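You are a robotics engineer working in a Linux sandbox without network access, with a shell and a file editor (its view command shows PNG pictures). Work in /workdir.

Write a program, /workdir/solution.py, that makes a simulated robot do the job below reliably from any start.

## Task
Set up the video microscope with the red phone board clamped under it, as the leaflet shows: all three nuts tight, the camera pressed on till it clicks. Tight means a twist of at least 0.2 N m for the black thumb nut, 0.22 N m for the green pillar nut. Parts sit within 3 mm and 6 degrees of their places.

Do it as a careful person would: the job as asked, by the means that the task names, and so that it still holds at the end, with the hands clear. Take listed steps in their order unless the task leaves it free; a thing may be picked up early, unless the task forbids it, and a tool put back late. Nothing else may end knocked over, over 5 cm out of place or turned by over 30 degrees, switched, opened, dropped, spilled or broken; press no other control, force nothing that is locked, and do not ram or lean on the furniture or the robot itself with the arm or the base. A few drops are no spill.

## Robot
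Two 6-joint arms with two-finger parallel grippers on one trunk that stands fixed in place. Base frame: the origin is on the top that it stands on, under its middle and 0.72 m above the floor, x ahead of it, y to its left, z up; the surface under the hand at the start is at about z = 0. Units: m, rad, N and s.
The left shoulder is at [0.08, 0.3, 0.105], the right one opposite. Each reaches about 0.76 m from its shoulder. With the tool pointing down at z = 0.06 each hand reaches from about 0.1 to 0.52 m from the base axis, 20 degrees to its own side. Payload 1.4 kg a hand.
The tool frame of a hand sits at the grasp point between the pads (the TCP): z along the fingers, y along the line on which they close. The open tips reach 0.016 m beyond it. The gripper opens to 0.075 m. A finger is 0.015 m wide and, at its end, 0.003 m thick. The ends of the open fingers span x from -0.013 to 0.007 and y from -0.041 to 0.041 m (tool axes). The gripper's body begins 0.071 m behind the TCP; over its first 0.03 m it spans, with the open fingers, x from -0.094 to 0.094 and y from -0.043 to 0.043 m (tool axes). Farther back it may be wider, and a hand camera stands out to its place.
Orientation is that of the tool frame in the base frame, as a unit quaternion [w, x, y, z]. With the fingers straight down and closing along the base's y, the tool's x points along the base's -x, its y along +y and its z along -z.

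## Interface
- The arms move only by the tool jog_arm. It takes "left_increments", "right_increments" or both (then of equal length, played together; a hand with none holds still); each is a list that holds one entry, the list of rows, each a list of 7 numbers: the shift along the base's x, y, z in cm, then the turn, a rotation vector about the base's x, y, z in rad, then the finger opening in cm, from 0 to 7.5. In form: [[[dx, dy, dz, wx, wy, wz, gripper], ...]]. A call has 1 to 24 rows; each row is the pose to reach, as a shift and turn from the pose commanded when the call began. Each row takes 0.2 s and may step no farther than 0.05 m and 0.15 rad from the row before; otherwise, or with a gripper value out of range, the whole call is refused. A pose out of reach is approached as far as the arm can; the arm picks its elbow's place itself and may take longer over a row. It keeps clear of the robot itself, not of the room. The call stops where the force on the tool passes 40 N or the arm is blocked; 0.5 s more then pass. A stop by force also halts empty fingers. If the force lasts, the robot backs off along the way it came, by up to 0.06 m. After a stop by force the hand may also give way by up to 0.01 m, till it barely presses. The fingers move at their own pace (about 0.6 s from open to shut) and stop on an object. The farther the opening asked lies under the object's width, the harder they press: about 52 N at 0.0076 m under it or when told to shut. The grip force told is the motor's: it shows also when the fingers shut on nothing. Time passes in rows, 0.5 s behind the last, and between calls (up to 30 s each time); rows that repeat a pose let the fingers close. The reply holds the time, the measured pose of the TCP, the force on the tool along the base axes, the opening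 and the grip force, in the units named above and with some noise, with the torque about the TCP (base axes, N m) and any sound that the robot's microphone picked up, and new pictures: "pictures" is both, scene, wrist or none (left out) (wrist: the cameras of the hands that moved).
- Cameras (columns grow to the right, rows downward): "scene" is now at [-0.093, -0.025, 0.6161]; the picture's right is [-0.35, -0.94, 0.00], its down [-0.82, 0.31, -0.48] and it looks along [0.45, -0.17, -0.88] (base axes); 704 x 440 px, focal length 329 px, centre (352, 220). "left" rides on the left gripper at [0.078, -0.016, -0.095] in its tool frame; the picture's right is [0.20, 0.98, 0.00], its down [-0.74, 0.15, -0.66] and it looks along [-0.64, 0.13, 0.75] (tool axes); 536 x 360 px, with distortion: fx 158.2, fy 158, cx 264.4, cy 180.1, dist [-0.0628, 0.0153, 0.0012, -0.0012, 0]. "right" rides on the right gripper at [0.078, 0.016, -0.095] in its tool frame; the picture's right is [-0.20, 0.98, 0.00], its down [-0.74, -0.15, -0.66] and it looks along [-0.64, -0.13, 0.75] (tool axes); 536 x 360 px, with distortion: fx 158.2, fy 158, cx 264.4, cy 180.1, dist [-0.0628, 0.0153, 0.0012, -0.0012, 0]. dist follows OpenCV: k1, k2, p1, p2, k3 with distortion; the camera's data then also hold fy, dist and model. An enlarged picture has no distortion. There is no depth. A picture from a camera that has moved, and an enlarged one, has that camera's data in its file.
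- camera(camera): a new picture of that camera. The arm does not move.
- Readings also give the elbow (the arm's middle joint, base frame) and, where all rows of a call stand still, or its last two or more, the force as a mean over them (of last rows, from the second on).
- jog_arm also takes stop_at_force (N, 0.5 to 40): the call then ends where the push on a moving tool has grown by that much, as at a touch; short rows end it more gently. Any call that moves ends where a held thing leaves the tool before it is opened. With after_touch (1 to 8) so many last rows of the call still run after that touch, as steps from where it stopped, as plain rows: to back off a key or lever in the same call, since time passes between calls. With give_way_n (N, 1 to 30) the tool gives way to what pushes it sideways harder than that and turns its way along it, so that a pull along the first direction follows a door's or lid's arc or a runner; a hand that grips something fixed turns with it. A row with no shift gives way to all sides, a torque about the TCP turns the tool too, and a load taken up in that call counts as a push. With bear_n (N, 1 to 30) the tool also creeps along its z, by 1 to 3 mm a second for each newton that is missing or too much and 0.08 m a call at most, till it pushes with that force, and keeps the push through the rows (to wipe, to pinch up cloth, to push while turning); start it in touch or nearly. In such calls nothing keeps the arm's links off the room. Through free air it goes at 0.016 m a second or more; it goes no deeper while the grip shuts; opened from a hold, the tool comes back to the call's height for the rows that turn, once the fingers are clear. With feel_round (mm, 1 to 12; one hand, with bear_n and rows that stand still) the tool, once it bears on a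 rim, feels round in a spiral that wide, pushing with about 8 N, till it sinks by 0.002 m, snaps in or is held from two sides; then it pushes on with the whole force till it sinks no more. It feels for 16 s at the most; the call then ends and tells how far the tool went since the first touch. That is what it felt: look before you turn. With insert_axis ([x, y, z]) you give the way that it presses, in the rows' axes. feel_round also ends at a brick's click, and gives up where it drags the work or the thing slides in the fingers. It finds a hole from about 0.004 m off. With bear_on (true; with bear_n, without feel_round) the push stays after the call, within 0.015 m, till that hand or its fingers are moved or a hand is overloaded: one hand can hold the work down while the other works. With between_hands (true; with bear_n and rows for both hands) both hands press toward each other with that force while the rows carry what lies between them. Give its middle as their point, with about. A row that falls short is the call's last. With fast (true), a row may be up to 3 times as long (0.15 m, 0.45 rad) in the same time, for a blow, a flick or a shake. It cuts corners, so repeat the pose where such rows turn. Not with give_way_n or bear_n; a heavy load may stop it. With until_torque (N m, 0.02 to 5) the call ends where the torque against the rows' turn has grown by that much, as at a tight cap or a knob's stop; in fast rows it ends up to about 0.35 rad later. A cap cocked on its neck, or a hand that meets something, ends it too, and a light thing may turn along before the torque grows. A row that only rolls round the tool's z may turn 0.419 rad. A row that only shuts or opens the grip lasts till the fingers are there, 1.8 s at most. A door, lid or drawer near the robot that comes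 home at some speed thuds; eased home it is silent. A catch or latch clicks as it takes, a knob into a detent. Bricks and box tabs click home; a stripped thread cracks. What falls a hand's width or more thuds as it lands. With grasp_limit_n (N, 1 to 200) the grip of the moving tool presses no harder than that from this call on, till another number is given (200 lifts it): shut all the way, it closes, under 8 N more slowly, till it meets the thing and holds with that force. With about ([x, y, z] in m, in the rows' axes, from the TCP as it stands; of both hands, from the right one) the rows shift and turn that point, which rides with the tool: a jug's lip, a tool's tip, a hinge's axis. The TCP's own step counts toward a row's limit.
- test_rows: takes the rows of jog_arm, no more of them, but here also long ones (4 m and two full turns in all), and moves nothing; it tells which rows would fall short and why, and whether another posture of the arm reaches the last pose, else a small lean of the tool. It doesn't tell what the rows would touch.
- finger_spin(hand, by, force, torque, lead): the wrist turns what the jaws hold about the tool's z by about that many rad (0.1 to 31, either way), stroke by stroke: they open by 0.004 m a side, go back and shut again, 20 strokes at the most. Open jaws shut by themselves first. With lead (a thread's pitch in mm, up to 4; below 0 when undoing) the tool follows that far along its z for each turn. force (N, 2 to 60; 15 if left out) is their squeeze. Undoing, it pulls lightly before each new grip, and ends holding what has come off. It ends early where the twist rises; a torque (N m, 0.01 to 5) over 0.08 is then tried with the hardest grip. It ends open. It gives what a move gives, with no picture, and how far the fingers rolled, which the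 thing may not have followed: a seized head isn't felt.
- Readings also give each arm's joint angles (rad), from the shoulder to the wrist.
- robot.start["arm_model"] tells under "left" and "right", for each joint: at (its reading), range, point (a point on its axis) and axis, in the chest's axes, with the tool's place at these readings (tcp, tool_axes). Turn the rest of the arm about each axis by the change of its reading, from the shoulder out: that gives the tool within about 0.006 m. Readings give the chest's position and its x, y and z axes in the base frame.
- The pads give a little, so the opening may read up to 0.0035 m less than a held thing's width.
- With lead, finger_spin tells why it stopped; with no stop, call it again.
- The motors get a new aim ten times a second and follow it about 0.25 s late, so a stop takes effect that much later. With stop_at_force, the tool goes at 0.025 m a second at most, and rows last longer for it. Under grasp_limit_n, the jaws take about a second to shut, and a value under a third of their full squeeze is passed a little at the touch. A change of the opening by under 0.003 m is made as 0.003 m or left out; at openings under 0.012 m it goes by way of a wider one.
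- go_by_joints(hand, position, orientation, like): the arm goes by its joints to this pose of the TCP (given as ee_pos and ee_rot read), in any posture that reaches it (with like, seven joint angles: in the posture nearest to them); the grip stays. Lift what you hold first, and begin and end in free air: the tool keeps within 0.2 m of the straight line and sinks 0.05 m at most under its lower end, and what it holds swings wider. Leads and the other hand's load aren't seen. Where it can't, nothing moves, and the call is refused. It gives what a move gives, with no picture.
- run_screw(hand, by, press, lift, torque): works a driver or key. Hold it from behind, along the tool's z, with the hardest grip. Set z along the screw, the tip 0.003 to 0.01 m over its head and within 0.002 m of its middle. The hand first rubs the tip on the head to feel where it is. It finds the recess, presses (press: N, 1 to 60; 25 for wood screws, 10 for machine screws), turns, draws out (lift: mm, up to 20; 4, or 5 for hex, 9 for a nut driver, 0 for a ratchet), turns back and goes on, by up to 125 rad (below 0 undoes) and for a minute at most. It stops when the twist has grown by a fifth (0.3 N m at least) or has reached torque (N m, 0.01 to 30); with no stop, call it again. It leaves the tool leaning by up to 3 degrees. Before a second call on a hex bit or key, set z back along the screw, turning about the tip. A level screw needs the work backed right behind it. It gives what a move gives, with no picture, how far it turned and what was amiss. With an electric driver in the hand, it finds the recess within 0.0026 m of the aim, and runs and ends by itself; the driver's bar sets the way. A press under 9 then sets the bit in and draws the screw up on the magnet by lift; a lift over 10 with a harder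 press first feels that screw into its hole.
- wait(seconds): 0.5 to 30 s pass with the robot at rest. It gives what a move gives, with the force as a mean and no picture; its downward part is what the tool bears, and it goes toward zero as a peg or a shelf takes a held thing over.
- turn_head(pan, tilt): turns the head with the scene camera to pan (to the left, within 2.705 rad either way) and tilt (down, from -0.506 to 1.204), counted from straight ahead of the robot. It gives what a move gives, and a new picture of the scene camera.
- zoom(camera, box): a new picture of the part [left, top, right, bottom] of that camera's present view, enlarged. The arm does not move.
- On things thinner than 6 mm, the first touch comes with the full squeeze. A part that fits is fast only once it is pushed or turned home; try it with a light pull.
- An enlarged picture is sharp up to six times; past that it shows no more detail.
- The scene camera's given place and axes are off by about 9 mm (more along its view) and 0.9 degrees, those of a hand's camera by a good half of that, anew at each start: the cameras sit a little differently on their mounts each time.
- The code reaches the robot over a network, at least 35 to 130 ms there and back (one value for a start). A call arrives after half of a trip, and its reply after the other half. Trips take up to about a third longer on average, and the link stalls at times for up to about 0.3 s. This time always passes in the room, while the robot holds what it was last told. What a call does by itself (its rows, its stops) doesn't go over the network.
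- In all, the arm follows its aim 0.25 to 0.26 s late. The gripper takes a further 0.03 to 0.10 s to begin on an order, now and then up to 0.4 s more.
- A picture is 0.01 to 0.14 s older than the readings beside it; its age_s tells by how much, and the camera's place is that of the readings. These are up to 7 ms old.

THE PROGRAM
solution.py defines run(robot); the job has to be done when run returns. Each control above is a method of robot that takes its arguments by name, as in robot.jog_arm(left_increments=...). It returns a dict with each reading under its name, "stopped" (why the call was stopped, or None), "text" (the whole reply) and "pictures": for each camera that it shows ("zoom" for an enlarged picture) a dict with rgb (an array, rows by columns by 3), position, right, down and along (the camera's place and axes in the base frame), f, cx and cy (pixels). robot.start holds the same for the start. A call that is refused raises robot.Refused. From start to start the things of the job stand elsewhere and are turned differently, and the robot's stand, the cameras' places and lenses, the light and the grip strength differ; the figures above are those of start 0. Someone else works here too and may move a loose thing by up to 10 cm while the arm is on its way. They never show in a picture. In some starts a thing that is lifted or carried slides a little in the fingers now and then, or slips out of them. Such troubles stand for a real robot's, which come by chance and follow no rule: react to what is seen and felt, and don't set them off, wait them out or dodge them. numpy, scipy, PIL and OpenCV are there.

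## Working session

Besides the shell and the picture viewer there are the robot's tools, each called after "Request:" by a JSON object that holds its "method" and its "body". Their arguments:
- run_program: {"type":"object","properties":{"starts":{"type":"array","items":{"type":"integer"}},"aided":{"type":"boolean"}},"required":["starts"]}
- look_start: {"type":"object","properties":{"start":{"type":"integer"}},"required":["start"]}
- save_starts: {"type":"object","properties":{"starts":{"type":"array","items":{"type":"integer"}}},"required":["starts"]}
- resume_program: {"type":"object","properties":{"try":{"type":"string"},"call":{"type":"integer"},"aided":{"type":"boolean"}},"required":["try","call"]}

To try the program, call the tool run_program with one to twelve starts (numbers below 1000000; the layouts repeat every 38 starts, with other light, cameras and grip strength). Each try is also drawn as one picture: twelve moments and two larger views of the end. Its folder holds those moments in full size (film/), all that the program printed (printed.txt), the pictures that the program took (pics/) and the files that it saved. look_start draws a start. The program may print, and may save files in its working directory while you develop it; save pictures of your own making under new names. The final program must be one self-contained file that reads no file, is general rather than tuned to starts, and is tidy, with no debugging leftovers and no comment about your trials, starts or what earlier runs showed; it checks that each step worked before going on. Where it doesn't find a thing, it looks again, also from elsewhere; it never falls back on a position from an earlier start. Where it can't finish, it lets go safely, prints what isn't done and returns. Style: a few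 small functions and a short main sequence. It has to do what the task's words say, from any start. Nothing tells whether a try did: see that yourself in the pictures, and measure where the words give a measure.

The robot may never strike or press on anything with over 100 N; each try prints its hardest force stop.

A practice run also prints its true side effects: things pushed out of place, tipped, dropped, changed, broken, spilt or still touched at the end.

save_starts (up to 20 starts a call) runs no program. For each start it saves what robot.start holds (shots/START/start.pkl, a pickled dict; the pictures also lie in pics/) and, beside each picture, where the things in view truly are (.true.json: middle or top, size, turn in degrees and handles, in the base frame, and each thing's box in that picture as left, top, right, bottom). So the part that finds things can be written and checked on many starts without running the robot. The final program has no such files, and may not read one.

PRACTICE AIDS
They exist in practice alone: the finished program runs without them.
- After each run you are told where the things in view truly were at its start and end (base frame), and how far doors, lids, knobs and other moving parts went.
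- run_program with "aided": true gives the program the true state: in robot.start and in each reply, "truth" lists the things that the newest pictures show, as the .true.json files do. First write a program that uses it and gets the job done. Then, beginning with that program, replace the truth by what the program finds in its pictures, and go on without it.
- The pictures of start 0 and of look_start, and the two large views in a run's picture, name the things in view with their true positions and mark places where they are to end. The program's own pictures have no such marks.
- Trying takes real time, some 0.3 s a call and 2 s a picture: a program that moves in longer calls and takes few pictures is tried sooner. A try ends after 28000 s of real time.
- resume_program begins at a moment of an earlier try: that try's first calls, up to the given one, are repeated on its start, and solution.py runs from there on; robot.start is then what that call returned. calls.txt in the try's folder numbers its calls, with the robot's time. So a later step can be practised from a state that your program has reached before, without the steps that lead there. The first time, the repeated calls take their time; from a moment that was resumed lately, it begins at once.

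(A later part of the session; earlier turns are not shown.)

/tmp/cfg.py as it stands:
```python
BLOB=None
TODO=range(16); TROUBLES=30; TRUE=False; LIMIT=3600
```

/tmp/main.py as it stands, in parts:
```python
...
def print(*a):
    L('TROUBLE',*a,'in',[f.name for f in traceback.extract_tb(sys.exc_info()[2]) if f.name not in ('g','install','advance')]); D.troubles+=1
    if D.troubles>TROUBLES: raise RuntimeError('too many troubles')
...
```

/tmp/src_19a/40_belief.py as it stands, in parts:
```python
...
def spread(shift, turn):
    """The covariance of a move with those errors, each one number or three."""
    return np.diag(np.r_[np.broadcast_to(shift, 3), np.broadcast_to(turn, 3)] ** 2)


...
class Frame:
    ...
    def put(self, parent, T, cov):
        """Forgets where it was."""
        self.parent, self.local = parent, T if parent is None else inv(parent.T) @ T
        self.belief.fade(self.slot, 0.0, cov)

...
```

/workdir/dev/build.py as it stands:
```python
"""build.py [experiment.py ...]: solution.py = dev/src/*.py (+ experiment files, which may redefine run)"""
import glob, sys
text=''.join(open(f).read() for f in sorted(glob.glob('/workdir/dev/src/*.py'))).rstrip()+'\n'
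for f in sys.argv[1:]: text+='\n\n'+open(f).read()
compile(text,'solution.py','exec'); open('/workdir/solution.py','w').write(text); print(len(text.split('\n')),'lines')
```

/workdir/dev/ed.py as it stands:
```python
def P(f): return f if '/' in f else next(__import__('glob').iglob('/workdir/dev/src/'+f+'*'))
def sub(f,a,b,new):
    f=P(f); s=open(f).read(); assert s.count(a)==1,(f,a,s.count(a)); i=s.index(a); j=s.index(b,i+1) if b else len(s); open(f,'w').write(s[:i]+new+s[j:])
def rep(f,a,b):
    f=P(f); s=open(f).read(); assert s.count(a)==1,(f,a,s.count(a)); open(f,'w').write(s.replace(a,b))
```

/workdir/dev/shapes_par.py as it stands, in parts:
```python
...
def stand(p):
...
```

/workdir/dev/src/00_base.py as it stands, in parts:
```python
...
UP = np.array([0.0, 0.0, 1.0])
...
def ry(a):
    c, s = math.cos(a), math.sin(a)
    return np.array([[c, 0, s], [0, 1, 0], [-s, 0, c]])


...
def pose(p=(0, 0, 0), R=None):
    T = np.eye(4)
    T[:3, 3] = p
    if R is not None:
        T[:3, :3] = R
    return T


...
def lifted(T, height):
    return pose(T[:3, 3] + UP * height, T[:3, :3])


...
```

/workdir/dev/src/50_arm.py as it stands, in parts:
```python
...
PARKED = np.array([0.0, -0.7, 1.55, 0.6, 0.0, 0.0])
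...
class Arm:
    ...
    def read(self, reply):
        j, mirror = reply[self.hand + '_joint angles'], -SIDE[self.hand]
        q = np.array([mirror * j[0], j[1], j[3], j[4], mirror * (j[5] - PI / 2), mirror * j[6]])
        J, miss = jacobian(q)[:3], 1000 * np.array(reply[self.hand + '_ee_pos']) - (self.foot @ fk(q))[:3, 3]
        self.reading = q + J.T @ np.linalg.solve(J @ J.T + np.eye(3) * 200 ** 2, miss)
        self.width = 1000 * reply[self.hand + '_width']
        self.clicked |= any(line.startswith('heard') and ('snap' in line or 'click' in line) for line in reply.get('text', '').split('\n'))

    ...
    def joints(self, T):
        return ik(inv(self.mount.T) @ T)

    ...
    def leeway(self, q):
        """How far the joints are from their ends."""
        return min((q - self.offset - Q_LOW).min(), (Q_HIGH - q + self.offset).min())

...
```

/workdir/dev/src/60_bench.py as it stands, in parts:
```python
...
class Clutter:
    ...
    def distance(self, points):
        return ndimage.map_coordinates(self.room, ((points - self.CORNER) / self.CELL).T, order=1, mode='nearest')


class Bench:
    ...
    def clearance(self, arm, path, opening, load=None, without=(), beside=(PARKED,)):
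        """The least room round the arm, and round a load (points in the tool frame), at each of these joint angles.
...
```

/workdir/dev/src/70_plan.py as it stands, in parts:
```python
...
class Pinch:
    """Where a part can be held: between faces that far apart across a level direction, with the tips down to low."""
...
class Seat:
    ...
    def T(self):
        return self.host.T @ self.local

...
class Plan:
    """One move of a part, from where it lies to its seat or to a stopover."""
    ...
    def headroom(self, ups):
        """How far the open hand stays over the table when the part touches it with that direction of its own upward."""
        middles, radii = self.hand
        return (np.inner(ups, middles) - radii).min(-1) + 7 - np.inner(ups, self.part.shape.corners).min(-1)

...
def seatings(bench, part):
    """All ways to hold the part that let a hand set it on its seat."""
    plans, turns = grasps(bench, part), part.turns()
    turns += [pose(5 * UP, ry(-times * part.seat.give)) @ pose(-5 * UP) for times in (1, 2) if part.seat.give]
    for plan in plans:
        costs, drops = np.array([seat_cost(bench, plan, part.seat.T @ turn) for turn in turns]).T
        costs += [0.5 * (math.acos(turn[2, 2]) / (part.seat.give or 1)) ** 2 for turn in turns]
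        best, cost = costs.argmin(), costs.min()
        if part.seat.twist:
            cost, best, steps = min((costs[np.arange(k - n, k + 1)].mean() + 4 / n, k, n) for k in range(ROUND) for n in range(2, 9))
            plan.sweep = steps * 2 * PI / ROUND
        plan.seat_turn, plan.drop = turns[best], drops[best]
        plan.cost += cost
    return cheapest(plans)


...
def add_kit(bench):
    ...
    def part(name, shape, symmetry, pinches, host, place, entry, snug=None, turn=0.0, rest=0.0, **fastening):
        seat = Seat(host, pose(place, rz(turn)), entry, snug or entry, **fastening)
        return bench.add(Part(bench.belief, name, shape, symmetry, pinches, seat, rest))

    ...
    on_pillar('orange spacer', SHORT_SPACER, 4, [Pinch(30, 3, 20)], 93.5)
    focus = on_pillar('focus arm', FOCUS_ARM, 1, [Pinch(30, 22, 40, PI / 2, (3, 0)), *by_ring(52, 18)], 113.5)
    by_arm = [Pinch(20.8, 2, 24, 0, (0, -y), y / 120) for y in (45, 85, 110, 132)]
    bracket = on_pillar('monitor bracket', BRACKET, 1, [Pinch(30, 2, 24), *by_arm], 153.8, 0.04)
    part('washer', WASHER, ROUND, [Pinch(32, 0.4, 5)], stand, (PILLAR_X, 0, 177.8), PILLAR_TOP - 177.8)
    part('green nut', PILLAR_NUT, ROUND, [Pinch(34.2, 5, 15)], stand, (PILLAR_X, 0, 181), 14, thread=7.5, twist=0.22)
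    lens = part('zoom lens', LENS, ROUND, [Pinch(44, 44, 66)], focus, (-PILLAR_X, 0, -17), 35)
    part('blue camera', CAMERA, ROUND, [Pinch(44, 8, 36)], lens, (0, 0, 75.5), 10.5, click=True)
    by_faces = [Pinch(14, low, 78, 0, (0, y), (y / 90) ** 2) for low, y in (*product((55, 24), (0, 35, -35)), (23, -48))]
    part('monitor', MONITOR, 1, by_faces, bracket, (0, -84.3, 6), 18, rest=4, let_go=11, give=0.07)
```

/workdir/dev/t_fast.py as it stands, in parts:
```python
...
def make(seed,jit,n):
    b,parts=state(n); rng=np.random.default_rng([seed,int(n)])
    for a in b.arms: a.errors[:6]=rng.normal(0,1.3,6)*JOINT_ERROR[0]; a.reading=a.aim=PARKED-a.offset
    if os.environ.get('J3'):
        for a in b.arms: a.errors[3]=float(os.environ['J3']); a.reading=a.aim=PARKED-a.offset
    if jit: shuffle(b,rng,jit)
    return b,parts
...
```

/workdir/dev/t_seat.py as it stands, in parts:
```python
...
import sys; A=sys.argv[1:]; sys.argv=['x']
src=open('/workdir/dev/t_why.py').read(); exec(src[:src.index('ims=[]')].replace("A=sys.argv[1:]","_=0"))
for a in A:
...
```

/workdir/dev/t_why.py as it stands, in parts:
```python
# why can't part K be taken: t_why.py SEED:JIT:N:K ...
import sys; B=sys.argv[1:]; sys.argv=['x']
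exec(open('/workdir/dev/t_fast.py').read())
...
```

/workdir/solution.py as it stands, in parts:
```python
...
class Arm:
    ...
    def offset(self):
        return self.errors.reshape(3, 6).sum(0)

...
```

```bash
cd /workdir; cat > /tmp/s6.py <<'EOF'
import sys; B=sys.argv[1:]; sys.argv=['x']
exec(open('/workdir/dev/t_why.py').read().replace('B=sys.argv[1:]','B0=B; B=[]'))
b,parts=make(3,0,'36'); p=parts[15]
b.stand.put(None,pose((277,-280,0)),spread(.1,.001))
for q in parts[:15]: q.put(q.seat.host,q.seat.T,spread(.3,.003)); q.seated=q.found=True
for a in b.arms: a.errors[:]=0; a.reading=a.aim=PARKED.copy()
arm=b.arms[1]; s=p.seat; T=s.T@pose(5*UP,ry(-s.give))@pose(-5*UP); res=[]
for y,low,side,t in product((-35,-40,-44,-48,-51),(14,18,22,24,27,30),(1,-1),(-30,-20,-10,10,20,25,30,35,40,45,50,53)):
    pin=Pinch(14,low,78,0,(0,y)); pl=Plan(p,arm,pin,pin.tool(side,math.radians(t)),0); m,r=pl.hand; fit=(p.shape.distance(m)-r).min()
    if fit<0.5: continue
    tool=T@pl.grasp; drop=max(0,22-low); qs=[arm.joints(lifted(tool,h)) for h in (drop,s.snug+4)]
    room=b.clearance(arm,qs,22,without=[p]).min()
    if room>0.5: res.append((arm.leeway(qs[1]),low,f'y{y} lo{low} s{side} t{t} fit {fit:.0f} room {room:.0f} head {pl.headroom(UP):.0f}'))
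for lo in (14,22):
    for r in [r for r in sorted(res,reverse=True) if r[1]>=lo][:10]: builtins.print('%.3f'%r[0],r[2])
    builtins.print()
EOF
OMP_NUM_THREADS=1 python3 /tmp/s6.py
```

```text
0.060 y-44 lo18 s-1 t40 fit 1 room 3 head 25
0.056 y-44 lo14 s-1 t30 fit 1 room 3 head 21
0.048 y-40 lo18 s-1 t40 fit 1 room 3 head 25
0.048 y-40 lo14 s-1 t30 fit 1 room 3 head 21
0.047 y-35 lo14 s-1 t35 fit 1 room 3 head 21
0.043 y-44 lo22 s-1 t40 fit 1 room 3 head 29
0.039 y-35 lo14 s-1 t30 fit 1 room 3 head 21
0.038 y-44 lo18 s-1 t30 fit 3 room 3 head 25
0.036 y-48 lo24 s-1 t35 fit 2 room 5 head 31
0.035 y-44 lo24 s-1 t40 fit 1 room 5 head 31

0.043 y-44 lo22 s-1 t40 fit 1 room 3 head 29
0.036 y-48 lo24 s-1 t35 fit 2 room 5 head 31
0.035 y-44 lo24 s-1 t40 fit 1 room 5 head 31
0.032 y-40 lo22 s-1 t40 fit 5 room 3 head 29
0.026 y-44 lo24 s-1 t35 fit 2 room 5 head 31
0.025 y-44 lo27 s-1 t45 fit 4 room 1 head 34
0.023 y-40 lo24 s-1 t40 fit 5 room 5 head 31
0.023 y-48 lo27 s-1 t35 fit 3 room 8 head 34
0.022 y-44 lo27 s-1 t40 fit 1 room 8 head 34
0.021 y-44 lo22 s-1 t30 fit 3 room 3 head 29
```

```bash
cd /workdir; cat > /tmp/e19e.py <<'EOF'
exec(open('/workdir/dev/ed.py').read())
rep('70','''(23, -48))]''','''(23, -43))]''')
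rep('70','''for times in (1, 2) if part.seat.give]''','''for times in (1, 1.5, 2) if part.seat.give]''')
EOF
python3 /tmp/e19e.py; export OMP_NUM_THREADS=1; (ROUTES=1 ALL=1 J3=-0.06 ONLY="[10,15]" timeout 550 python3 dev/t_fast.py 1 0 30 36 > /tmp/a.txt 2>&1 &  ROUTES=1 ALL=1 J3=-0.01 ONLY="[10,15]" timeout 550 python3 dev/t_fast.py 2 0 30 36 > /tmp/b.txt 2>&1; wait); cat /tmp/a.txt /tmp/b.txt
```

```text
1 0 30 [ 273. -294.] 39s 4: brac r1t20 VIA, brac r4t20 c3.7, moni r3t0 VIA, moni r5t40 c3.4
1 0 36 [ 279. -280.] 19s 3: brac r4t30 c3.8, moni l1t70k14 c2.9 VIA, moni r5t30 c4.3
2 0 30 [ 273. -294.] 39s 4: brac r1t20 VIA, brac r3t20 c2.9, moni r3t0 VIA, moni r5t40 c2.6
2 0 36 [ 279. -280.] 22s 3: brac r4t20 c3.0, moni l1t70k14 c2.9 VIA, moni r5t30 c3.3
```

```bash
cd /workdir; export OMP_NUM_THREADS=1; (timeout 570 python3 dev/t_fast.py 5 0 29 31 32 33 35 37 1 0 5 9 12 > /tmp/a.txt 2>&1 & timeout 570 python3 dev/t_fast.py 6 0 2 3 4 6 7 8 10 11 13 14 15 > /tmp/b.txt 2>&1; wait); cat /tmp/a.txt /tmp/b.txt | cut -c1-420
```

```text
5 0 29 [276. -86.] 53s 19: crad l0t0 VIA, focu r0t0 VIA, gree r0t0 VIA
Traceback (most recent call last):
  File "/workdir/dev/t_fast.py", line 35, in <module>
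    at=f'{p.middle[:2].round()} {math.degrees(yaw_of(p.T)):.0f}'; install(b,p)
                                                                  ~~~~~~~^^^^^
  File "/workdir/dev/src/90_main.py", line 96, in install
    advance(bench, part)
    ~~~~~~~^^^^^^^^^^^^^
  File "/workdir/dev/src/90_main.py", line 43, in advance
    find_again(bench, thing)
    ~~~~~~~~~~^^^^^^^^^^^^^^
  File "/workdir/dev/src/80_survey.py", line 185, in find_again
    if search(bench, thing):
       ~~~~~~^^^^^^^^^^^^^^
  File "/workdir/dev/src/80_survey.py", line 166, in search
    for survey in wide_views(bench, place, interest):
                  ~~~~~~~~~~^^^^^^^^^^^^^^^^^^^^^^^^
  File "/workdir/dev/src/80_survey.py", line 138, in wide_views
    yield Survey(arm.camera, arm.camera.zoom(near), bench.robot_bodies())
                             ~~~~~~~~~~~~~~~^^^^^^
  File "/workdir/dev/src/50_arm.py", line 244, in zoom
    return View(self.enlarge(np.clip((lo + hi - size) / 2, 0, self.size - size), size), self.T)
                ~~~~~~~~~~~~^^^^^^^^^^^^^^^^^^^^^^^^^^^^^^^^^^^^^^^^^^^^^^^^^^^^^^^^^^
  File "/workdir/dev/src/50_arm.py", line 236, in enlarge
    return self.robot.zoom(camera=self.name, box=box)['pictures']['zoom']
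           ^^^^^^^^^^^^^^^
AttributeError: 'NoneType' object has no attribute 'zoom'
6 0 2 [ 278. -135.] 44s 19: clam l0t0 VIA, +moni r0t58 VIA, long l0t0 VIA
6 0 3 [276. -85.] 39s 19: focu r0t0 VIA, +wash r0t-30 VIA, gree r0t30 c2.4, moni r0t50 VIA
6 0 4 [ 279. -135.] 26s 17: oran r0t58 c2.6, moni r3t40 VIA
6 0 6 [276. -88.] 44s 19: clam l0t53 VIA, focu r0t0 VIA, moni r0t50 VIA
6 0 7 [ 278. -183.] 35s 18: brac r0t0 VIA, wash r0t-10 VIA, moni l1t70
6 0 8 [276. -85.] 38s 18: clam l0t30 VIA, wash l0t30 c3.3 VIA, gree r0t53 c2.8
6 0 10 [275. -90.] 36s 17: moni r2t56 VIA
6 0 11 [276.  12.] 59s 20: lamp l1t30 VIA, focu r0t0 VIA, brac r0t0 VIA, wash r0t-20 VIA
6 0 13 [276. -84.] 36s 17: lamp r0t0 VIA, gree r0t30 c2.4
6 0 14 [276. -85.] 41s 18: clam l0t0 VIA, +gree r0t0 VIA, wash r0t-30
6 0 15 [278.  16.] 36s 17: clam l0t30k-14 VIA, long l0t30d72 c2.6
```

```bash
cd /workdir; cat dev/go.py; cat dev/exp/main1.py; cat dev/exp/dbg.py | cut -c1-240; cat dev/sum.py | cut -c1-240; free -m
```

```text
"""go.py MAIN 'python settings' [checkpoint file]"""
import sys,base64,subprocess,re
t='BLOB=None\n'
if len(sys.argv)>3: t=f"BLOB={base64.b64encode(open(sys.argv[3],'rb').read())!r}\nCALL={re.findall(r'_(\d+)\.z',sys.argv[3])[0]}\n"
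open('/tmp/cfg.py','w').write(t+sys.argv[2]+'\n')
open('/tmp/main.py','w').write(open(f'/workdir/dev/exp/{sys.argv[1]}.py').read().replace('exec(MAIN1)',open('/workdir/dev/exp/main1.py').read()))
subprocess.run(['python3','/workdir/dev/build.py','/workdir/dev/exp/dbg.py','/tmp/main.py','/tmp/cfg.py'])
def off(plan):
    part=plan.part; return fmt(min((gap(g,part.T) for g in (plan.goal,part.seat.T)),key=lambda e:norm(e[3:])))
def _trace(name,method):
    f=globals()[name]
    def g(*a,**k):
        plan=next(x for x in a if isinstance(x,Plan)); arm=plan.arm; _s=getattr(arm,method); n=D.calls
        def send(*b,**kk):
            try: _s(*b,**kk)
            finally:
                if name!='screw_down' or arm.opening==0: L(f'    {name}: off',off(plan),'aim',gap(arm.T,arm.aimed)[:3].round(1),'F',arm.force,'T',arm.torque if name!='slide' else '',f'w {arm.width:.1f}')
        setattr(arm,method,send)
        try: r=f(*a,**k); L('  ',name.upper(),D.calls-n,f'drop {plan.drop:.0f}'); return r
        finally: delattr(arm,method)
    globals()[name]=g
_trace('slide','line'); _trace('screw_down','send'); _trace('press_on','send')
_wiggle=wiggle
def wiggle(bench,plan,T,size,depth,hopping=False):
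    _wiggle(bench,plan,T,size,depth,hopping); L('WIGGLE' if size==4 else 'TAMP' if size>4 else 'ROCK',key_of(plan.part),'hop' if hopping else 'ros',off(plan),f'level {plan.part.seat.snug:.1f} rest {resting_height(plan):.1f} F',plan.arm.force)
_lay=lay; OFFSET=0; D.forced=[]
def force(plan,h):
    if OFFSET and D.forced.count(plan.part.name)<(1 if plan.part.shape is BOARD else REPEAT):
        D.forced.append(plan.part.name); e=np.random.default_rng().normal(0,OFFSET,3); plan.arm.glide(over(plan.part,moved(plan.goal,np.array([e[0],e[1],0,0,0,e[2]/70])),h)); L('FORCED',e); return True
def lay(bench,plan):
    n=D.calls; _lay(bench,plan); L('LAID',D.calls-n,off(plan)); force(plan,3)
_enter=enter; _slide=slide; REPEAT=1
def enter(bench,plan):
    D.skip=plan.part.shape is CRADLE and force(plan,5.5)
    if not D.skip: _enter(bench,plan)
def slide(bench,plan):
    if not D.skip: _slide(bench,plan)
_push=push_edge
def push_edge(bench,part,point,way,distance):
    L('PUSH',point[:2],f'{distance:.1f}'); _l=Arm.line
    def line(s,T,step=25.0,**k):
        _l(s,T,step,**k)
        if step==0.8: L('    pushed',s.hand[0],fmt(gap(T,s.T)),'F',s.force)
    Arm.line=line
    try: return _push(bench,part,point,way,distance)
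    finally: Arm.line=_l
_beside=beside_stud
def beside_stud(plan,k):
    _r=plan.arm.relax
    def relax(): L('FELT',off(plan),'F',plan.arm.force); _r()
    plan.arm.relax=relax
    try: return _beside(plan,k)
    finally: del plan.arm.relax
_choose=choose
def choose(bench,part):
    t=time.process_time(); plan=_choose(bench,part); part=plan.part; L('=====',part.name,plan_str(part,plan),'' if plan.stopover is None else f'STOPOVER {plan.stopover[:2,3]}','from',part.T[:3,3].round(),f'cpu {time.process_time()-t:.0f}'); return plan
_lift=lift
def lift(bench,plan): _lift(bench,plan); L('in hand',fmt(gap(inv(plan.grasp),plan.part.local)))
_search=search
def search(bench,thing):
    L('SEARCH',thing.name); n=len(VIEWS); r=_search(bench,thing); L('FOUND' if r else 'FOUND NOT',thing.name,thing.T[:3,3].round(),f'up {thing.T[2,2]:.2f}','views',len(VIEWS)-n); return r
def truth_of(bench,part,cam):
    return [t for t in (bench.robot.camera(camera=cam).get('truth',[]) if TRUE else []) if TRUTH.get(t['name'],[0])[0]==key_of(part) and norm(1000*np.array(t['centre'])[:2]-part.middle[:2])<25]
_check=check
def check(bench,plan):
    part=plan.part; _check(bench,plan); L('RESULT',part.name,part.seated,off(plan),*[f"TRUE {(1000*np.array(t['foot_top_z'])).round()}" for t in truth_of(bench,part,plan.arm.hand)])
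def print(*a):
    L('TROUBLE',*a,'in',[f.name for f in traceback.extract_tb(sys.exc_info()[2]) if f.name not in ('g','install','advance')]); D.troubles+=1
    if D.troubles>TROUBLES: raise RuntimeError('too many troubles')
DROP=[]; _send=Arm.send
def send(s,path,**k):
    p=s.held
    if p and key_of(p) in DROP and sys._getframe(1).f_code.co_name=='swing':
        DROP.remove(key_of(p)); n=min(int(np.random.default_rng().uniform(3,16)),len(path))
        _send(s,path[:n]); L('TROUBLE forced drop',p.T[:3,3].round()); s.opening=s.width+7; _send(s,[path[n-1]]*2); s.opening=0; return _send(s,[path[n-1]]*5)
    return _send(s,path,**k)
Arm.send=send
_attend=attend
def attend(bench,plan):
    _attend(bench,plan); w=plan.arm.other.camera.T[:3,3]-plan.part.seat.T[:3,3]-UP*plan.part.seat.entry; L('attend',f'{norm(w):.0f} mm {math.degrees(math.asin(unit(w)[2])):.0f} deg')
_survey_table=survey_table
def survey_table(bench): _survey_table(bench); L('MISSING',[t.name for t in bench.things if not t.found])
D.troubles=0; TRUE=True; TROUBLES=12; TODO=range(16)
def run(robot):
    robot=Spy(robot)
    try:
        if BLOB: bench,stand,parts=restore(robot,BLOB); D.calls=CALL; D.bench=bench
        else:
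            D.bench=bench=Bench(robot); add_kit(bench); parts=bench.parts; stand=bench.stand
            prepare(bench); L('STAND',stand.T[:2,3].round(),round(math.degrees(yaw_of(stand.T))))
        for k,part in enumerate(parts):
            if part.seated or k not in TODO: continue
            save(str(k),(bench,stand,parts))
            try:
                install(bench,part)
                for _ in range((REPEAT-1)*(OFFSET>0 and k==0)): part.seated=False; part.failed=[]; install(bench,part)
            except Hopeless as t:
                L('TROUBLE',t)
                if k in (0,6,7,8,9,10) or any(a.held for a in bench.arms): raise
                L('SKIP',part.name)
        save('end',(bench,stand,parts)); finish(bench)
        L('DONE',f'cpu {time.process_time():.0f}',time.strftime('%H:%M:%S'))
    except Exception: L('FAILED',traceback.format_exc()); sys.stdout.write(traceback.format_exc()[-150:])
# ---- development instrumentation
import re, pickle, time, base64, zlib, traceback, sys
np.set_printoptions(precision=2,suppress=True,linewidth=200)
class D: fits=[]; calls=0; log=open('dbg.txt','w'); n=0; pics=True; truth={}; t=0; bench=None; last=None
def L(*a): D.log.write(f'[{D.calls} {D.t:.0f}s] '+' '.join(map(str,a))+'\n'); D.log.flush()
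class Spy:
    def __init__(s,r): s.__dict__['r']=r
    def __getattr__(s,k):
        f=getattr(s.r,k)
        if not callable(f) or k=='Refused': return f
        def g(**kw):
            o=f(**kw); D.calls+=1; D.t=o.get('time',D.t)
            if k!='zoom': D.last=o
            if D.t>globals().get('LIMIT',3000): raise RuntimeError('time limit')
            for t in o.get('truth',[]):
                c=1000*np.array(t['centre']); old=D.truth.setdefault(t['name'],[])
                if old and min(norm(c-u) for u in old)>12 and not any(a.held and key_of(a.held)==TRUTH.get(t['name'],[0])[0] for a in (D.bench.arms if D.bench else [])): L('MOVED',t['name'],c.round(),t['foot_top_z'])
                if not old or min(norm(c-u) for u in old)>12: old.append(c)
            if k!='zoom':
                odd=[l for l in o['text'].split('\n') if l.strip() and not re.match(r'(left|right)_(ee_pos|ee_rot|ft_force|torque|width|grasp_force|joint angles|elbow|mean force)|chest|head|time|stops so far|truth|taken|(left|right) joints 
                if odd: L('TEXT',k,odd)
            return o
        return g
def overlay(view,items,others=()):
    im=np.clip(view.rgb,0,255).astype('u1')[:,:,::-1].copy()
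    for k,(shape,T) in enumerate(items):
        e=Edges(view,shape,T,[it for j,it in enumerate(items) if j!=k]+list(others))
        if len(e.local)==0: continue
        px,off,w=e.peaks(T,5); good=(w*np.exp(-0.5*(off/1.3)**2)).max(1)>0.3
        for u,g in zip(px,good): cv2.circle(im,(int(round(u[0])),int(round(u[1]))),1,(0,255,0) if g else (0,0,255),-1)
    return im
def fmt(g): return '('+' '.join(f'{v:.1f}' for v in g[:3])+' | '+' '.join(f'{math.degrees(v):.1f}' for v in g[3:])+')'
_locate=locate
def locate(view,shape,T,cov,others):
    f=_locate(view,shape,T,cov,others); D.fits.append((f,T,cov,others)); del D.fits[:-2]; return f
_see=Bench.see
_learn=Bench.learn
def learn(self,camera,thing,fit): D.used=fit; return _learn(self,camera,thing,fit)
Bench.learn=learn
def see(self,view,camera,thing,*a,**k):
    D.fits=[]; D.used=None
    ok=_see(self,view,camera,thing,*a,**k); far=len(D.fits)>1 and D.used is D.fits[1][0]; f,T,cov,others=D.fits[far]; D.n+=1
    if far: L(f'FAR #{D.n}',camera.name[0],thing.name,f'{D.fits[0][0].score:.2f}/{D.fits[0][0].count} -> {f.score:.2f}/{f.count}',fmt(gap(T,f.T)))
    L(f'see#{D.n} {camera.name[0]} {thing.name}: {"ok" if ok else "NO"} sc {f.score:.2f} n {f.count} moved',fmt(gap(T,f.T)),'sd',fmt(np.sqrt(np.diag(cov))),f'px/mm {view.scale(thing.middle):.1f}')
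    if ok and camera.name and thing.name!='fingers' and view.rgb.shape[1]<1000:
        nm=lambda sh: next((k for k,v in SHAPES.items() if v is sh),None) or ('fingers',sh.solids[0].corners[:,1].min()*2-6,1.5)
        with open('obs.pkl','ab') as fo: pickle.dump(dict(n=D.n,name=thing.name,shape=nm(thing.shape),cam=camera.name,jpg=cv2.imencode('.jpg',np.clip(view.rgb,0,255).astype('u1'),[1,95])[1],f=view.f,centre=view.centre,C=view.T,T=f.T,cov=cov
    if D.pics:
        im=overlay(view,[(thing.shape,f.T)],others); cv2.putText(im,f'{D.n} {thing.name} {f.score:.2f}',(4,16),0,0.55,(255,0,255),2); cv2.imwrite(f's{D.n:04d}.jpg',im,[1,85])
    return ok
Bench.see=see
_find=Survey.find
def find(self,*a,**k):
    m,f=_find(self,*a,**k); L(f'  find merit {m:.2f}',f.T[:3,3].round() if f else None); return m,f
Survey.find=find
TRUTH={'teal board cradle':('cradle',90,(0,0)),'red phone board':('board',90,(0,0)),'gold board clamp':('clamp',-90,(0,-0.5)),'black thumb nut':('thumb',0,(0,0)),'green pillar nut':('green',0,(0,0)),
'thick silver washer':('washer',0,(0,0)),'long black spacer':('long',0,(0,0)),'short orange spacer':('orange',0,(0,0)),'white ring lamp':('lamp',90,(-48.5,0)),'grey focus arm':('focus',90,(-47,0)),
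'black monitor bracket':('bracket',90,(0,-64)),'black zoom lens':('lens',0,(0,0)),'blue microscope camera':('camera',0,(0,0)),'small white monitor':('monitor',90,(0,0))}
def truth_pose(t):
    n,dy,m=TRUTH[t['name']]; R=rz(math.radians(t['yaw']+dy)); p=1000*np.array(t['centre'],float); p[2]=1000*t['foot_top_z'][0]
    return n,pose(p-R@[m[0],m[1],0],R)
def key_of(p): return next((k for k in ('holder','cradle','board','clamp','thumb','green','washer','long','orange','lamp','focus','bracket','lens','camera','monitor') if k in p.name),'')
def compare(bench,things):
    tr=[truth_pose(t) for t in bench.robot.camera(camera='scene').get('truth',[]) if t['name'] in TRUTH]
    for p in things:
        c=[T for n,T in tr if n==key_of(p)]
        if c:
            T=min(c,key=lambda T:norm(T[:3,3]-p.T[:3,3])); e=gap(T,p.T); s=2*PI/p.symmetry; e[5]=(yaw_of(p.T)-yaw_of(T)+s/2)%s-s/2; e[3:5]=0
            L('TRUTH',p.name,'at',T[:3,3].round(),'err',fmt(e))
SHAPES={k:v for k,v in globals().items() if isinstance(v,Shape)}
def save(name,state):
    import io
    class P(pickle.Pickler):
        def persistent_id(s,o):
            if isinstance(o,Spy): return 'robot'
            if isinstance(o,Shape): return next((k for k,v in SHAPES.items() if v is o),'STAND')
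            if isinstance(o,dict) and hasattr(o.get('rgb'),'shape'): return ('lens',{k:(v if k!='rgb' else v.shape) for k,v in o.items()})
            if isinstance(o,Survey): return ('none',)
            if isinstance(o,Clutter): return ('clutter',o.height.astype('u1'))
            if type(o).__module__==Bench.__module__ and False: return None
            if isinstance(o,type) and o.__module__==Bench.__module__: return ('class',o.__name__)
    f=io.BytesIO(); P(f,2).dump(state); open(f'ck_{name}_{D.calls}.z','wb').write(zlib.compress(f.getvalue())); L('CHECKPOINT',name,D.calls)
def restore(robot,blob):
    import io
    cache={}
    class U(pickle.Unpickler):
        def persistent_load(s,i):
            if i=='robot': return robot
            if isinstance(i,str): return SHAPES[i]
            if i[0]=='none': return None
            if i[0]=='class': return globals()[i[1]]
            if i[0]=='lens': return dict(i[1],rgb=np.zeros(i[1]['rgb'],'u1'))
            c=Clutter.__new__(Clutter); c.set_heights(i[1].astype(int)); return c
    bench,stand,parts=U(io.BytesIO(zlib.decompress(base64.b64decode(blob)))).load()
    class B:
        belief=Belief(); things=[]
        def add(s,t): s.things.append(t); return t
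    b=B(); b.stand=b.add(Thing(b.belief,'stand',STAND)); bench.stand=stand
    for t in bench.things: t.__dict__.setdefault('seated',False); t.__dict__.setdefault('dropped',False)
    bench.arms[1].other,bench.arms[0].other=bench.arms
    add_kit(b); bench.plan=None
    for a in bench.arms: a.foot=pose((60,300*SIDE[a.hand],0))
    for p,n in zip(parts,b.things[1:]):
        host=p.seat.host; p.pinches=n.pinches; p.failed=[]; p.seat=replace(n.seat,host=host)
        for k,v in n.__dict__.items(): p.__dict__.setdefault(k,v)
    bench.surveys=[]; keep=bench.clutter; Clutter.__init__=lambda s,_: s.set_heights(keep.height)
    return bench,stand,parts
def errs(bench):
    for a in bench.arms: L(a.hand,'joint err mrad',(a.errors[:6]*1000).round(),'sd',(1000*np.sqrt(np.diag(bench.belief.P)[a.slot][:6])).round(),'cam',a.camera.local[:3,3])
    L('head',fmt(gap(np.eye(4),bench.head.local)))

_read=Arm.read
def read(s,r):
    _read(s,r); s.force=np.array(r.get(s.hand+'_mean force',r[s.hand+'_ft_force'])); s.torque=np.array(r[s.hand+'_torque']); s.squeeze=r[s.hand+'_grasp_force']
Arm.read=read
_settle=Arm.settle
def settle(self,T,*a,**k):
    n=D.calls; r=_settle(self,T,*a,**k); L('  settle',self.hand[0],D.calls-n,'calls, miss',fmt(gap(T,self.T)),'F',self.force,'sag',(1000*self.sag).round() if self.sag.any() else ''); return r
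Arm.settle=settle
_grip=Arm.grip
def grip(self,*a,**k):
    _grip(self,*a,**k); L('  grip',a,f'width {self.width:.1f} squeeze {self.squeeze}')
Arm.grip=grip
def pinch_no(part,pl): return part.pinches.index(pl.pinch) if pl.pinch in part.pinches else f'w{pl.pinch.width:.0f}'
def plan_str(part,pl): return f"{pl.arm.hand} pinch {pinch_no(part,pl)} tilt {math.degrees(math.asin(-pl.grasp[2,0])):.0f}{'s%.0f'%math.degrees(pl.skew) if pl.skew else ''} drop {pl.drop:.0f} sweep {math.degrees(pl.sweep):.0f} cost {pl.cost
def snap(bench,name,pts,cam=None):
    v=(cam or bench.head).zoom(pts,15); cv2.imwrite(name+'.jpg',np.clip(v.rgb,0,255).astype('u1')[:,:,::-1])
_Survey=Survey.__init__; VIEWS=[]
def _init(s,camera,view,bodies):
    _Survey(s,camera,view,bodies); b=D.bench
    if b is None or not hasattr(b.robot,'camera'): return
    VIEWS.append(dict(cam=camera.name,rgb=cv2.imencode('.jpg',np.clip(view.rgb,0,255).astype('u1')[:,:,::-1],[1,97])[1],f=view.f,centre=view.centre,T=view.told,q=[a.q for a in b.arms],truth=b.robot.camera(camera=camera.name).get('truth',[])
    pickle.dump(VIEWS,open('views.pkl','wb'))
Survey.__init__=_init
L('WALL',time.strftime('%H:%M:%S'))
"""sum.py [RUNNUMBER] [starts...] : compact summary of a batch"""
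import sys,glob,re,os
n=sys.argv[1] if len(sys.argv)>1 else sorted(glob.glob('/workdir/runs/*_start*'))[-1].split('/')[-1][:3]
for d in sorted(glob.glob(f'/workdir/runs/{int(n):03d}_start*'),key=lambda d:int(d.split('start')[-1])):
    if sys.argv[2:] and d.split('start')[-1] not in sys.argv[2:]: continue
    if not os.path.exists(d+'/dbg.txt'): print(d,'no log'); continue
    out=[]; taps=0; t0=0
    short=lambda s:next((k for k in ('cradle','board','clamp','thumb','green','washer','long','orange','lamp','focus','bracket','lens','camera','monitor') if k in s),s)[:5]
    for l in open(d+'/dbg.txt'):
        m=re.match(r'\[(\d+) (\d+)s\] +(.*)',l)
        if not m:
            if out and out[-1].startswith('FAILED'): out[-1]='FAILED '+l.strip()[:150] if l.strip() else out[-1]
            continue
        c,t,s=int(m[1]),int(m[2]),m[3]
        if s.startswith('====='):
            g=re.match(r'===== (.*) (left|right) pinch (\w+) tilt (\S+) drop (\d+) sweep (\d+) cost ([\d.]+) (\S*)',s)
            out.append(f"\n  {short(g[1])}@{c} {g[2][0]}{g[3]}t{g[4]}"+(f'd{g[5]}' if g[5]!='0' else '')+(' '+g[8][:4] if g[8] not in('','from') else '')); taps=0; t0=t
        elif s.startswith('WIGGLE'): taps+=1
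        elif s.startswith(('TAMP','ROCK')): out.append(s[:4].lower())
        elif s.startswith('SLIDE') and float(s.split()[-1])>8: out.append('fell'+s.split()[-1])
        elif s.startswith('RESULT'):
            g=re.match(r'RESULT .* (True|False) \((\S+) (\S+) (\S+) \| (\S+) (\S+) (\S+)\)(.*)',s); ok=g[1]=='True'
            big=max(abs(float(g[k])) for k in (2,3,4))>1.2
            out.append(('ok' if ok else 'BAD')+(f' taps{taps}' if taps>1 else '')+(f' ({g[2]} {g[3]} {g[4]})' if big or not ok else '')+(g[8] if not ok else ''))
        elif s.startswith('TROUBLE'): out.append(f'!{c} '+s[8:].replace('; trying again','').replace("'",'')[:130])
        elif s.startswith('FAR'): out.append('far'+s.split()[1]+s.split()[2]+s[s.index('('):s.index('|')]+')')
        elif s.startswith('MOVED') and t0 and ('board' not in s or 'phone' in s): out.append('moved:'+short(s))
        elif s.startswith('TEXT') and 'heard' in s and 'snap' not in s: out.append(f'heard{c}:'+re.search(r'heard:? *([^\']*)',s)[1][:20])
        elif s.startswith(('MISSING','STAND','SEARCH','FOUND','DONE','SKIP')) and s!='MISSING []': out.append(s[:70]+(f' {t}s' if s[0]=='D' else ''))
        elif s.startswith('FAILED'): out.append('FAILED')
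    strip=lambda o:re.sub(r'^!\d+','',o)
    out=[o for k,o in enumerate(out) if o.startswith(('\n','ok','BAD')) or strip(o) not in map(strip,out[max(k-(12 if o.startswith('moved') else 2),0):k])]
    text=' '.join(out)
    text=re.sub(r'\n  (\w+)@\d+ (\S+) ok(?= *(\n|$))',r' |\1 \2',text)
    print(d.split('/')[-1],text)
               total        used        free      shared  buff/cache   available
Mem:            3984         431        3360          13         488        3553
Swap:              0           0           0
```

```bash
cd /workdir; python3 - <<'EOF'
s=open('dev/exp/main1.py').read()
s=s.replace("""f'cpu {time.process_time()-t:.0f}'); return plan""","""f'cpu {time.process_time()-t:.0f}',f'LEAN {math.acos(min(plan.seat_turn[2,2],1)):.2f} j3 {plan.arm.offset[3]:.3f}'); return plan""")
open('dev/exp/main1.py','w').write(s)
EOF
python3 dev/go.py main1 "TODO=range(16); TROUBLES=30; TRUE=False; LIMIT=3600"; python3 -m py_compile solution.py; cp -r dev/src /tmp/src_053
```

```text
2817 lines
```

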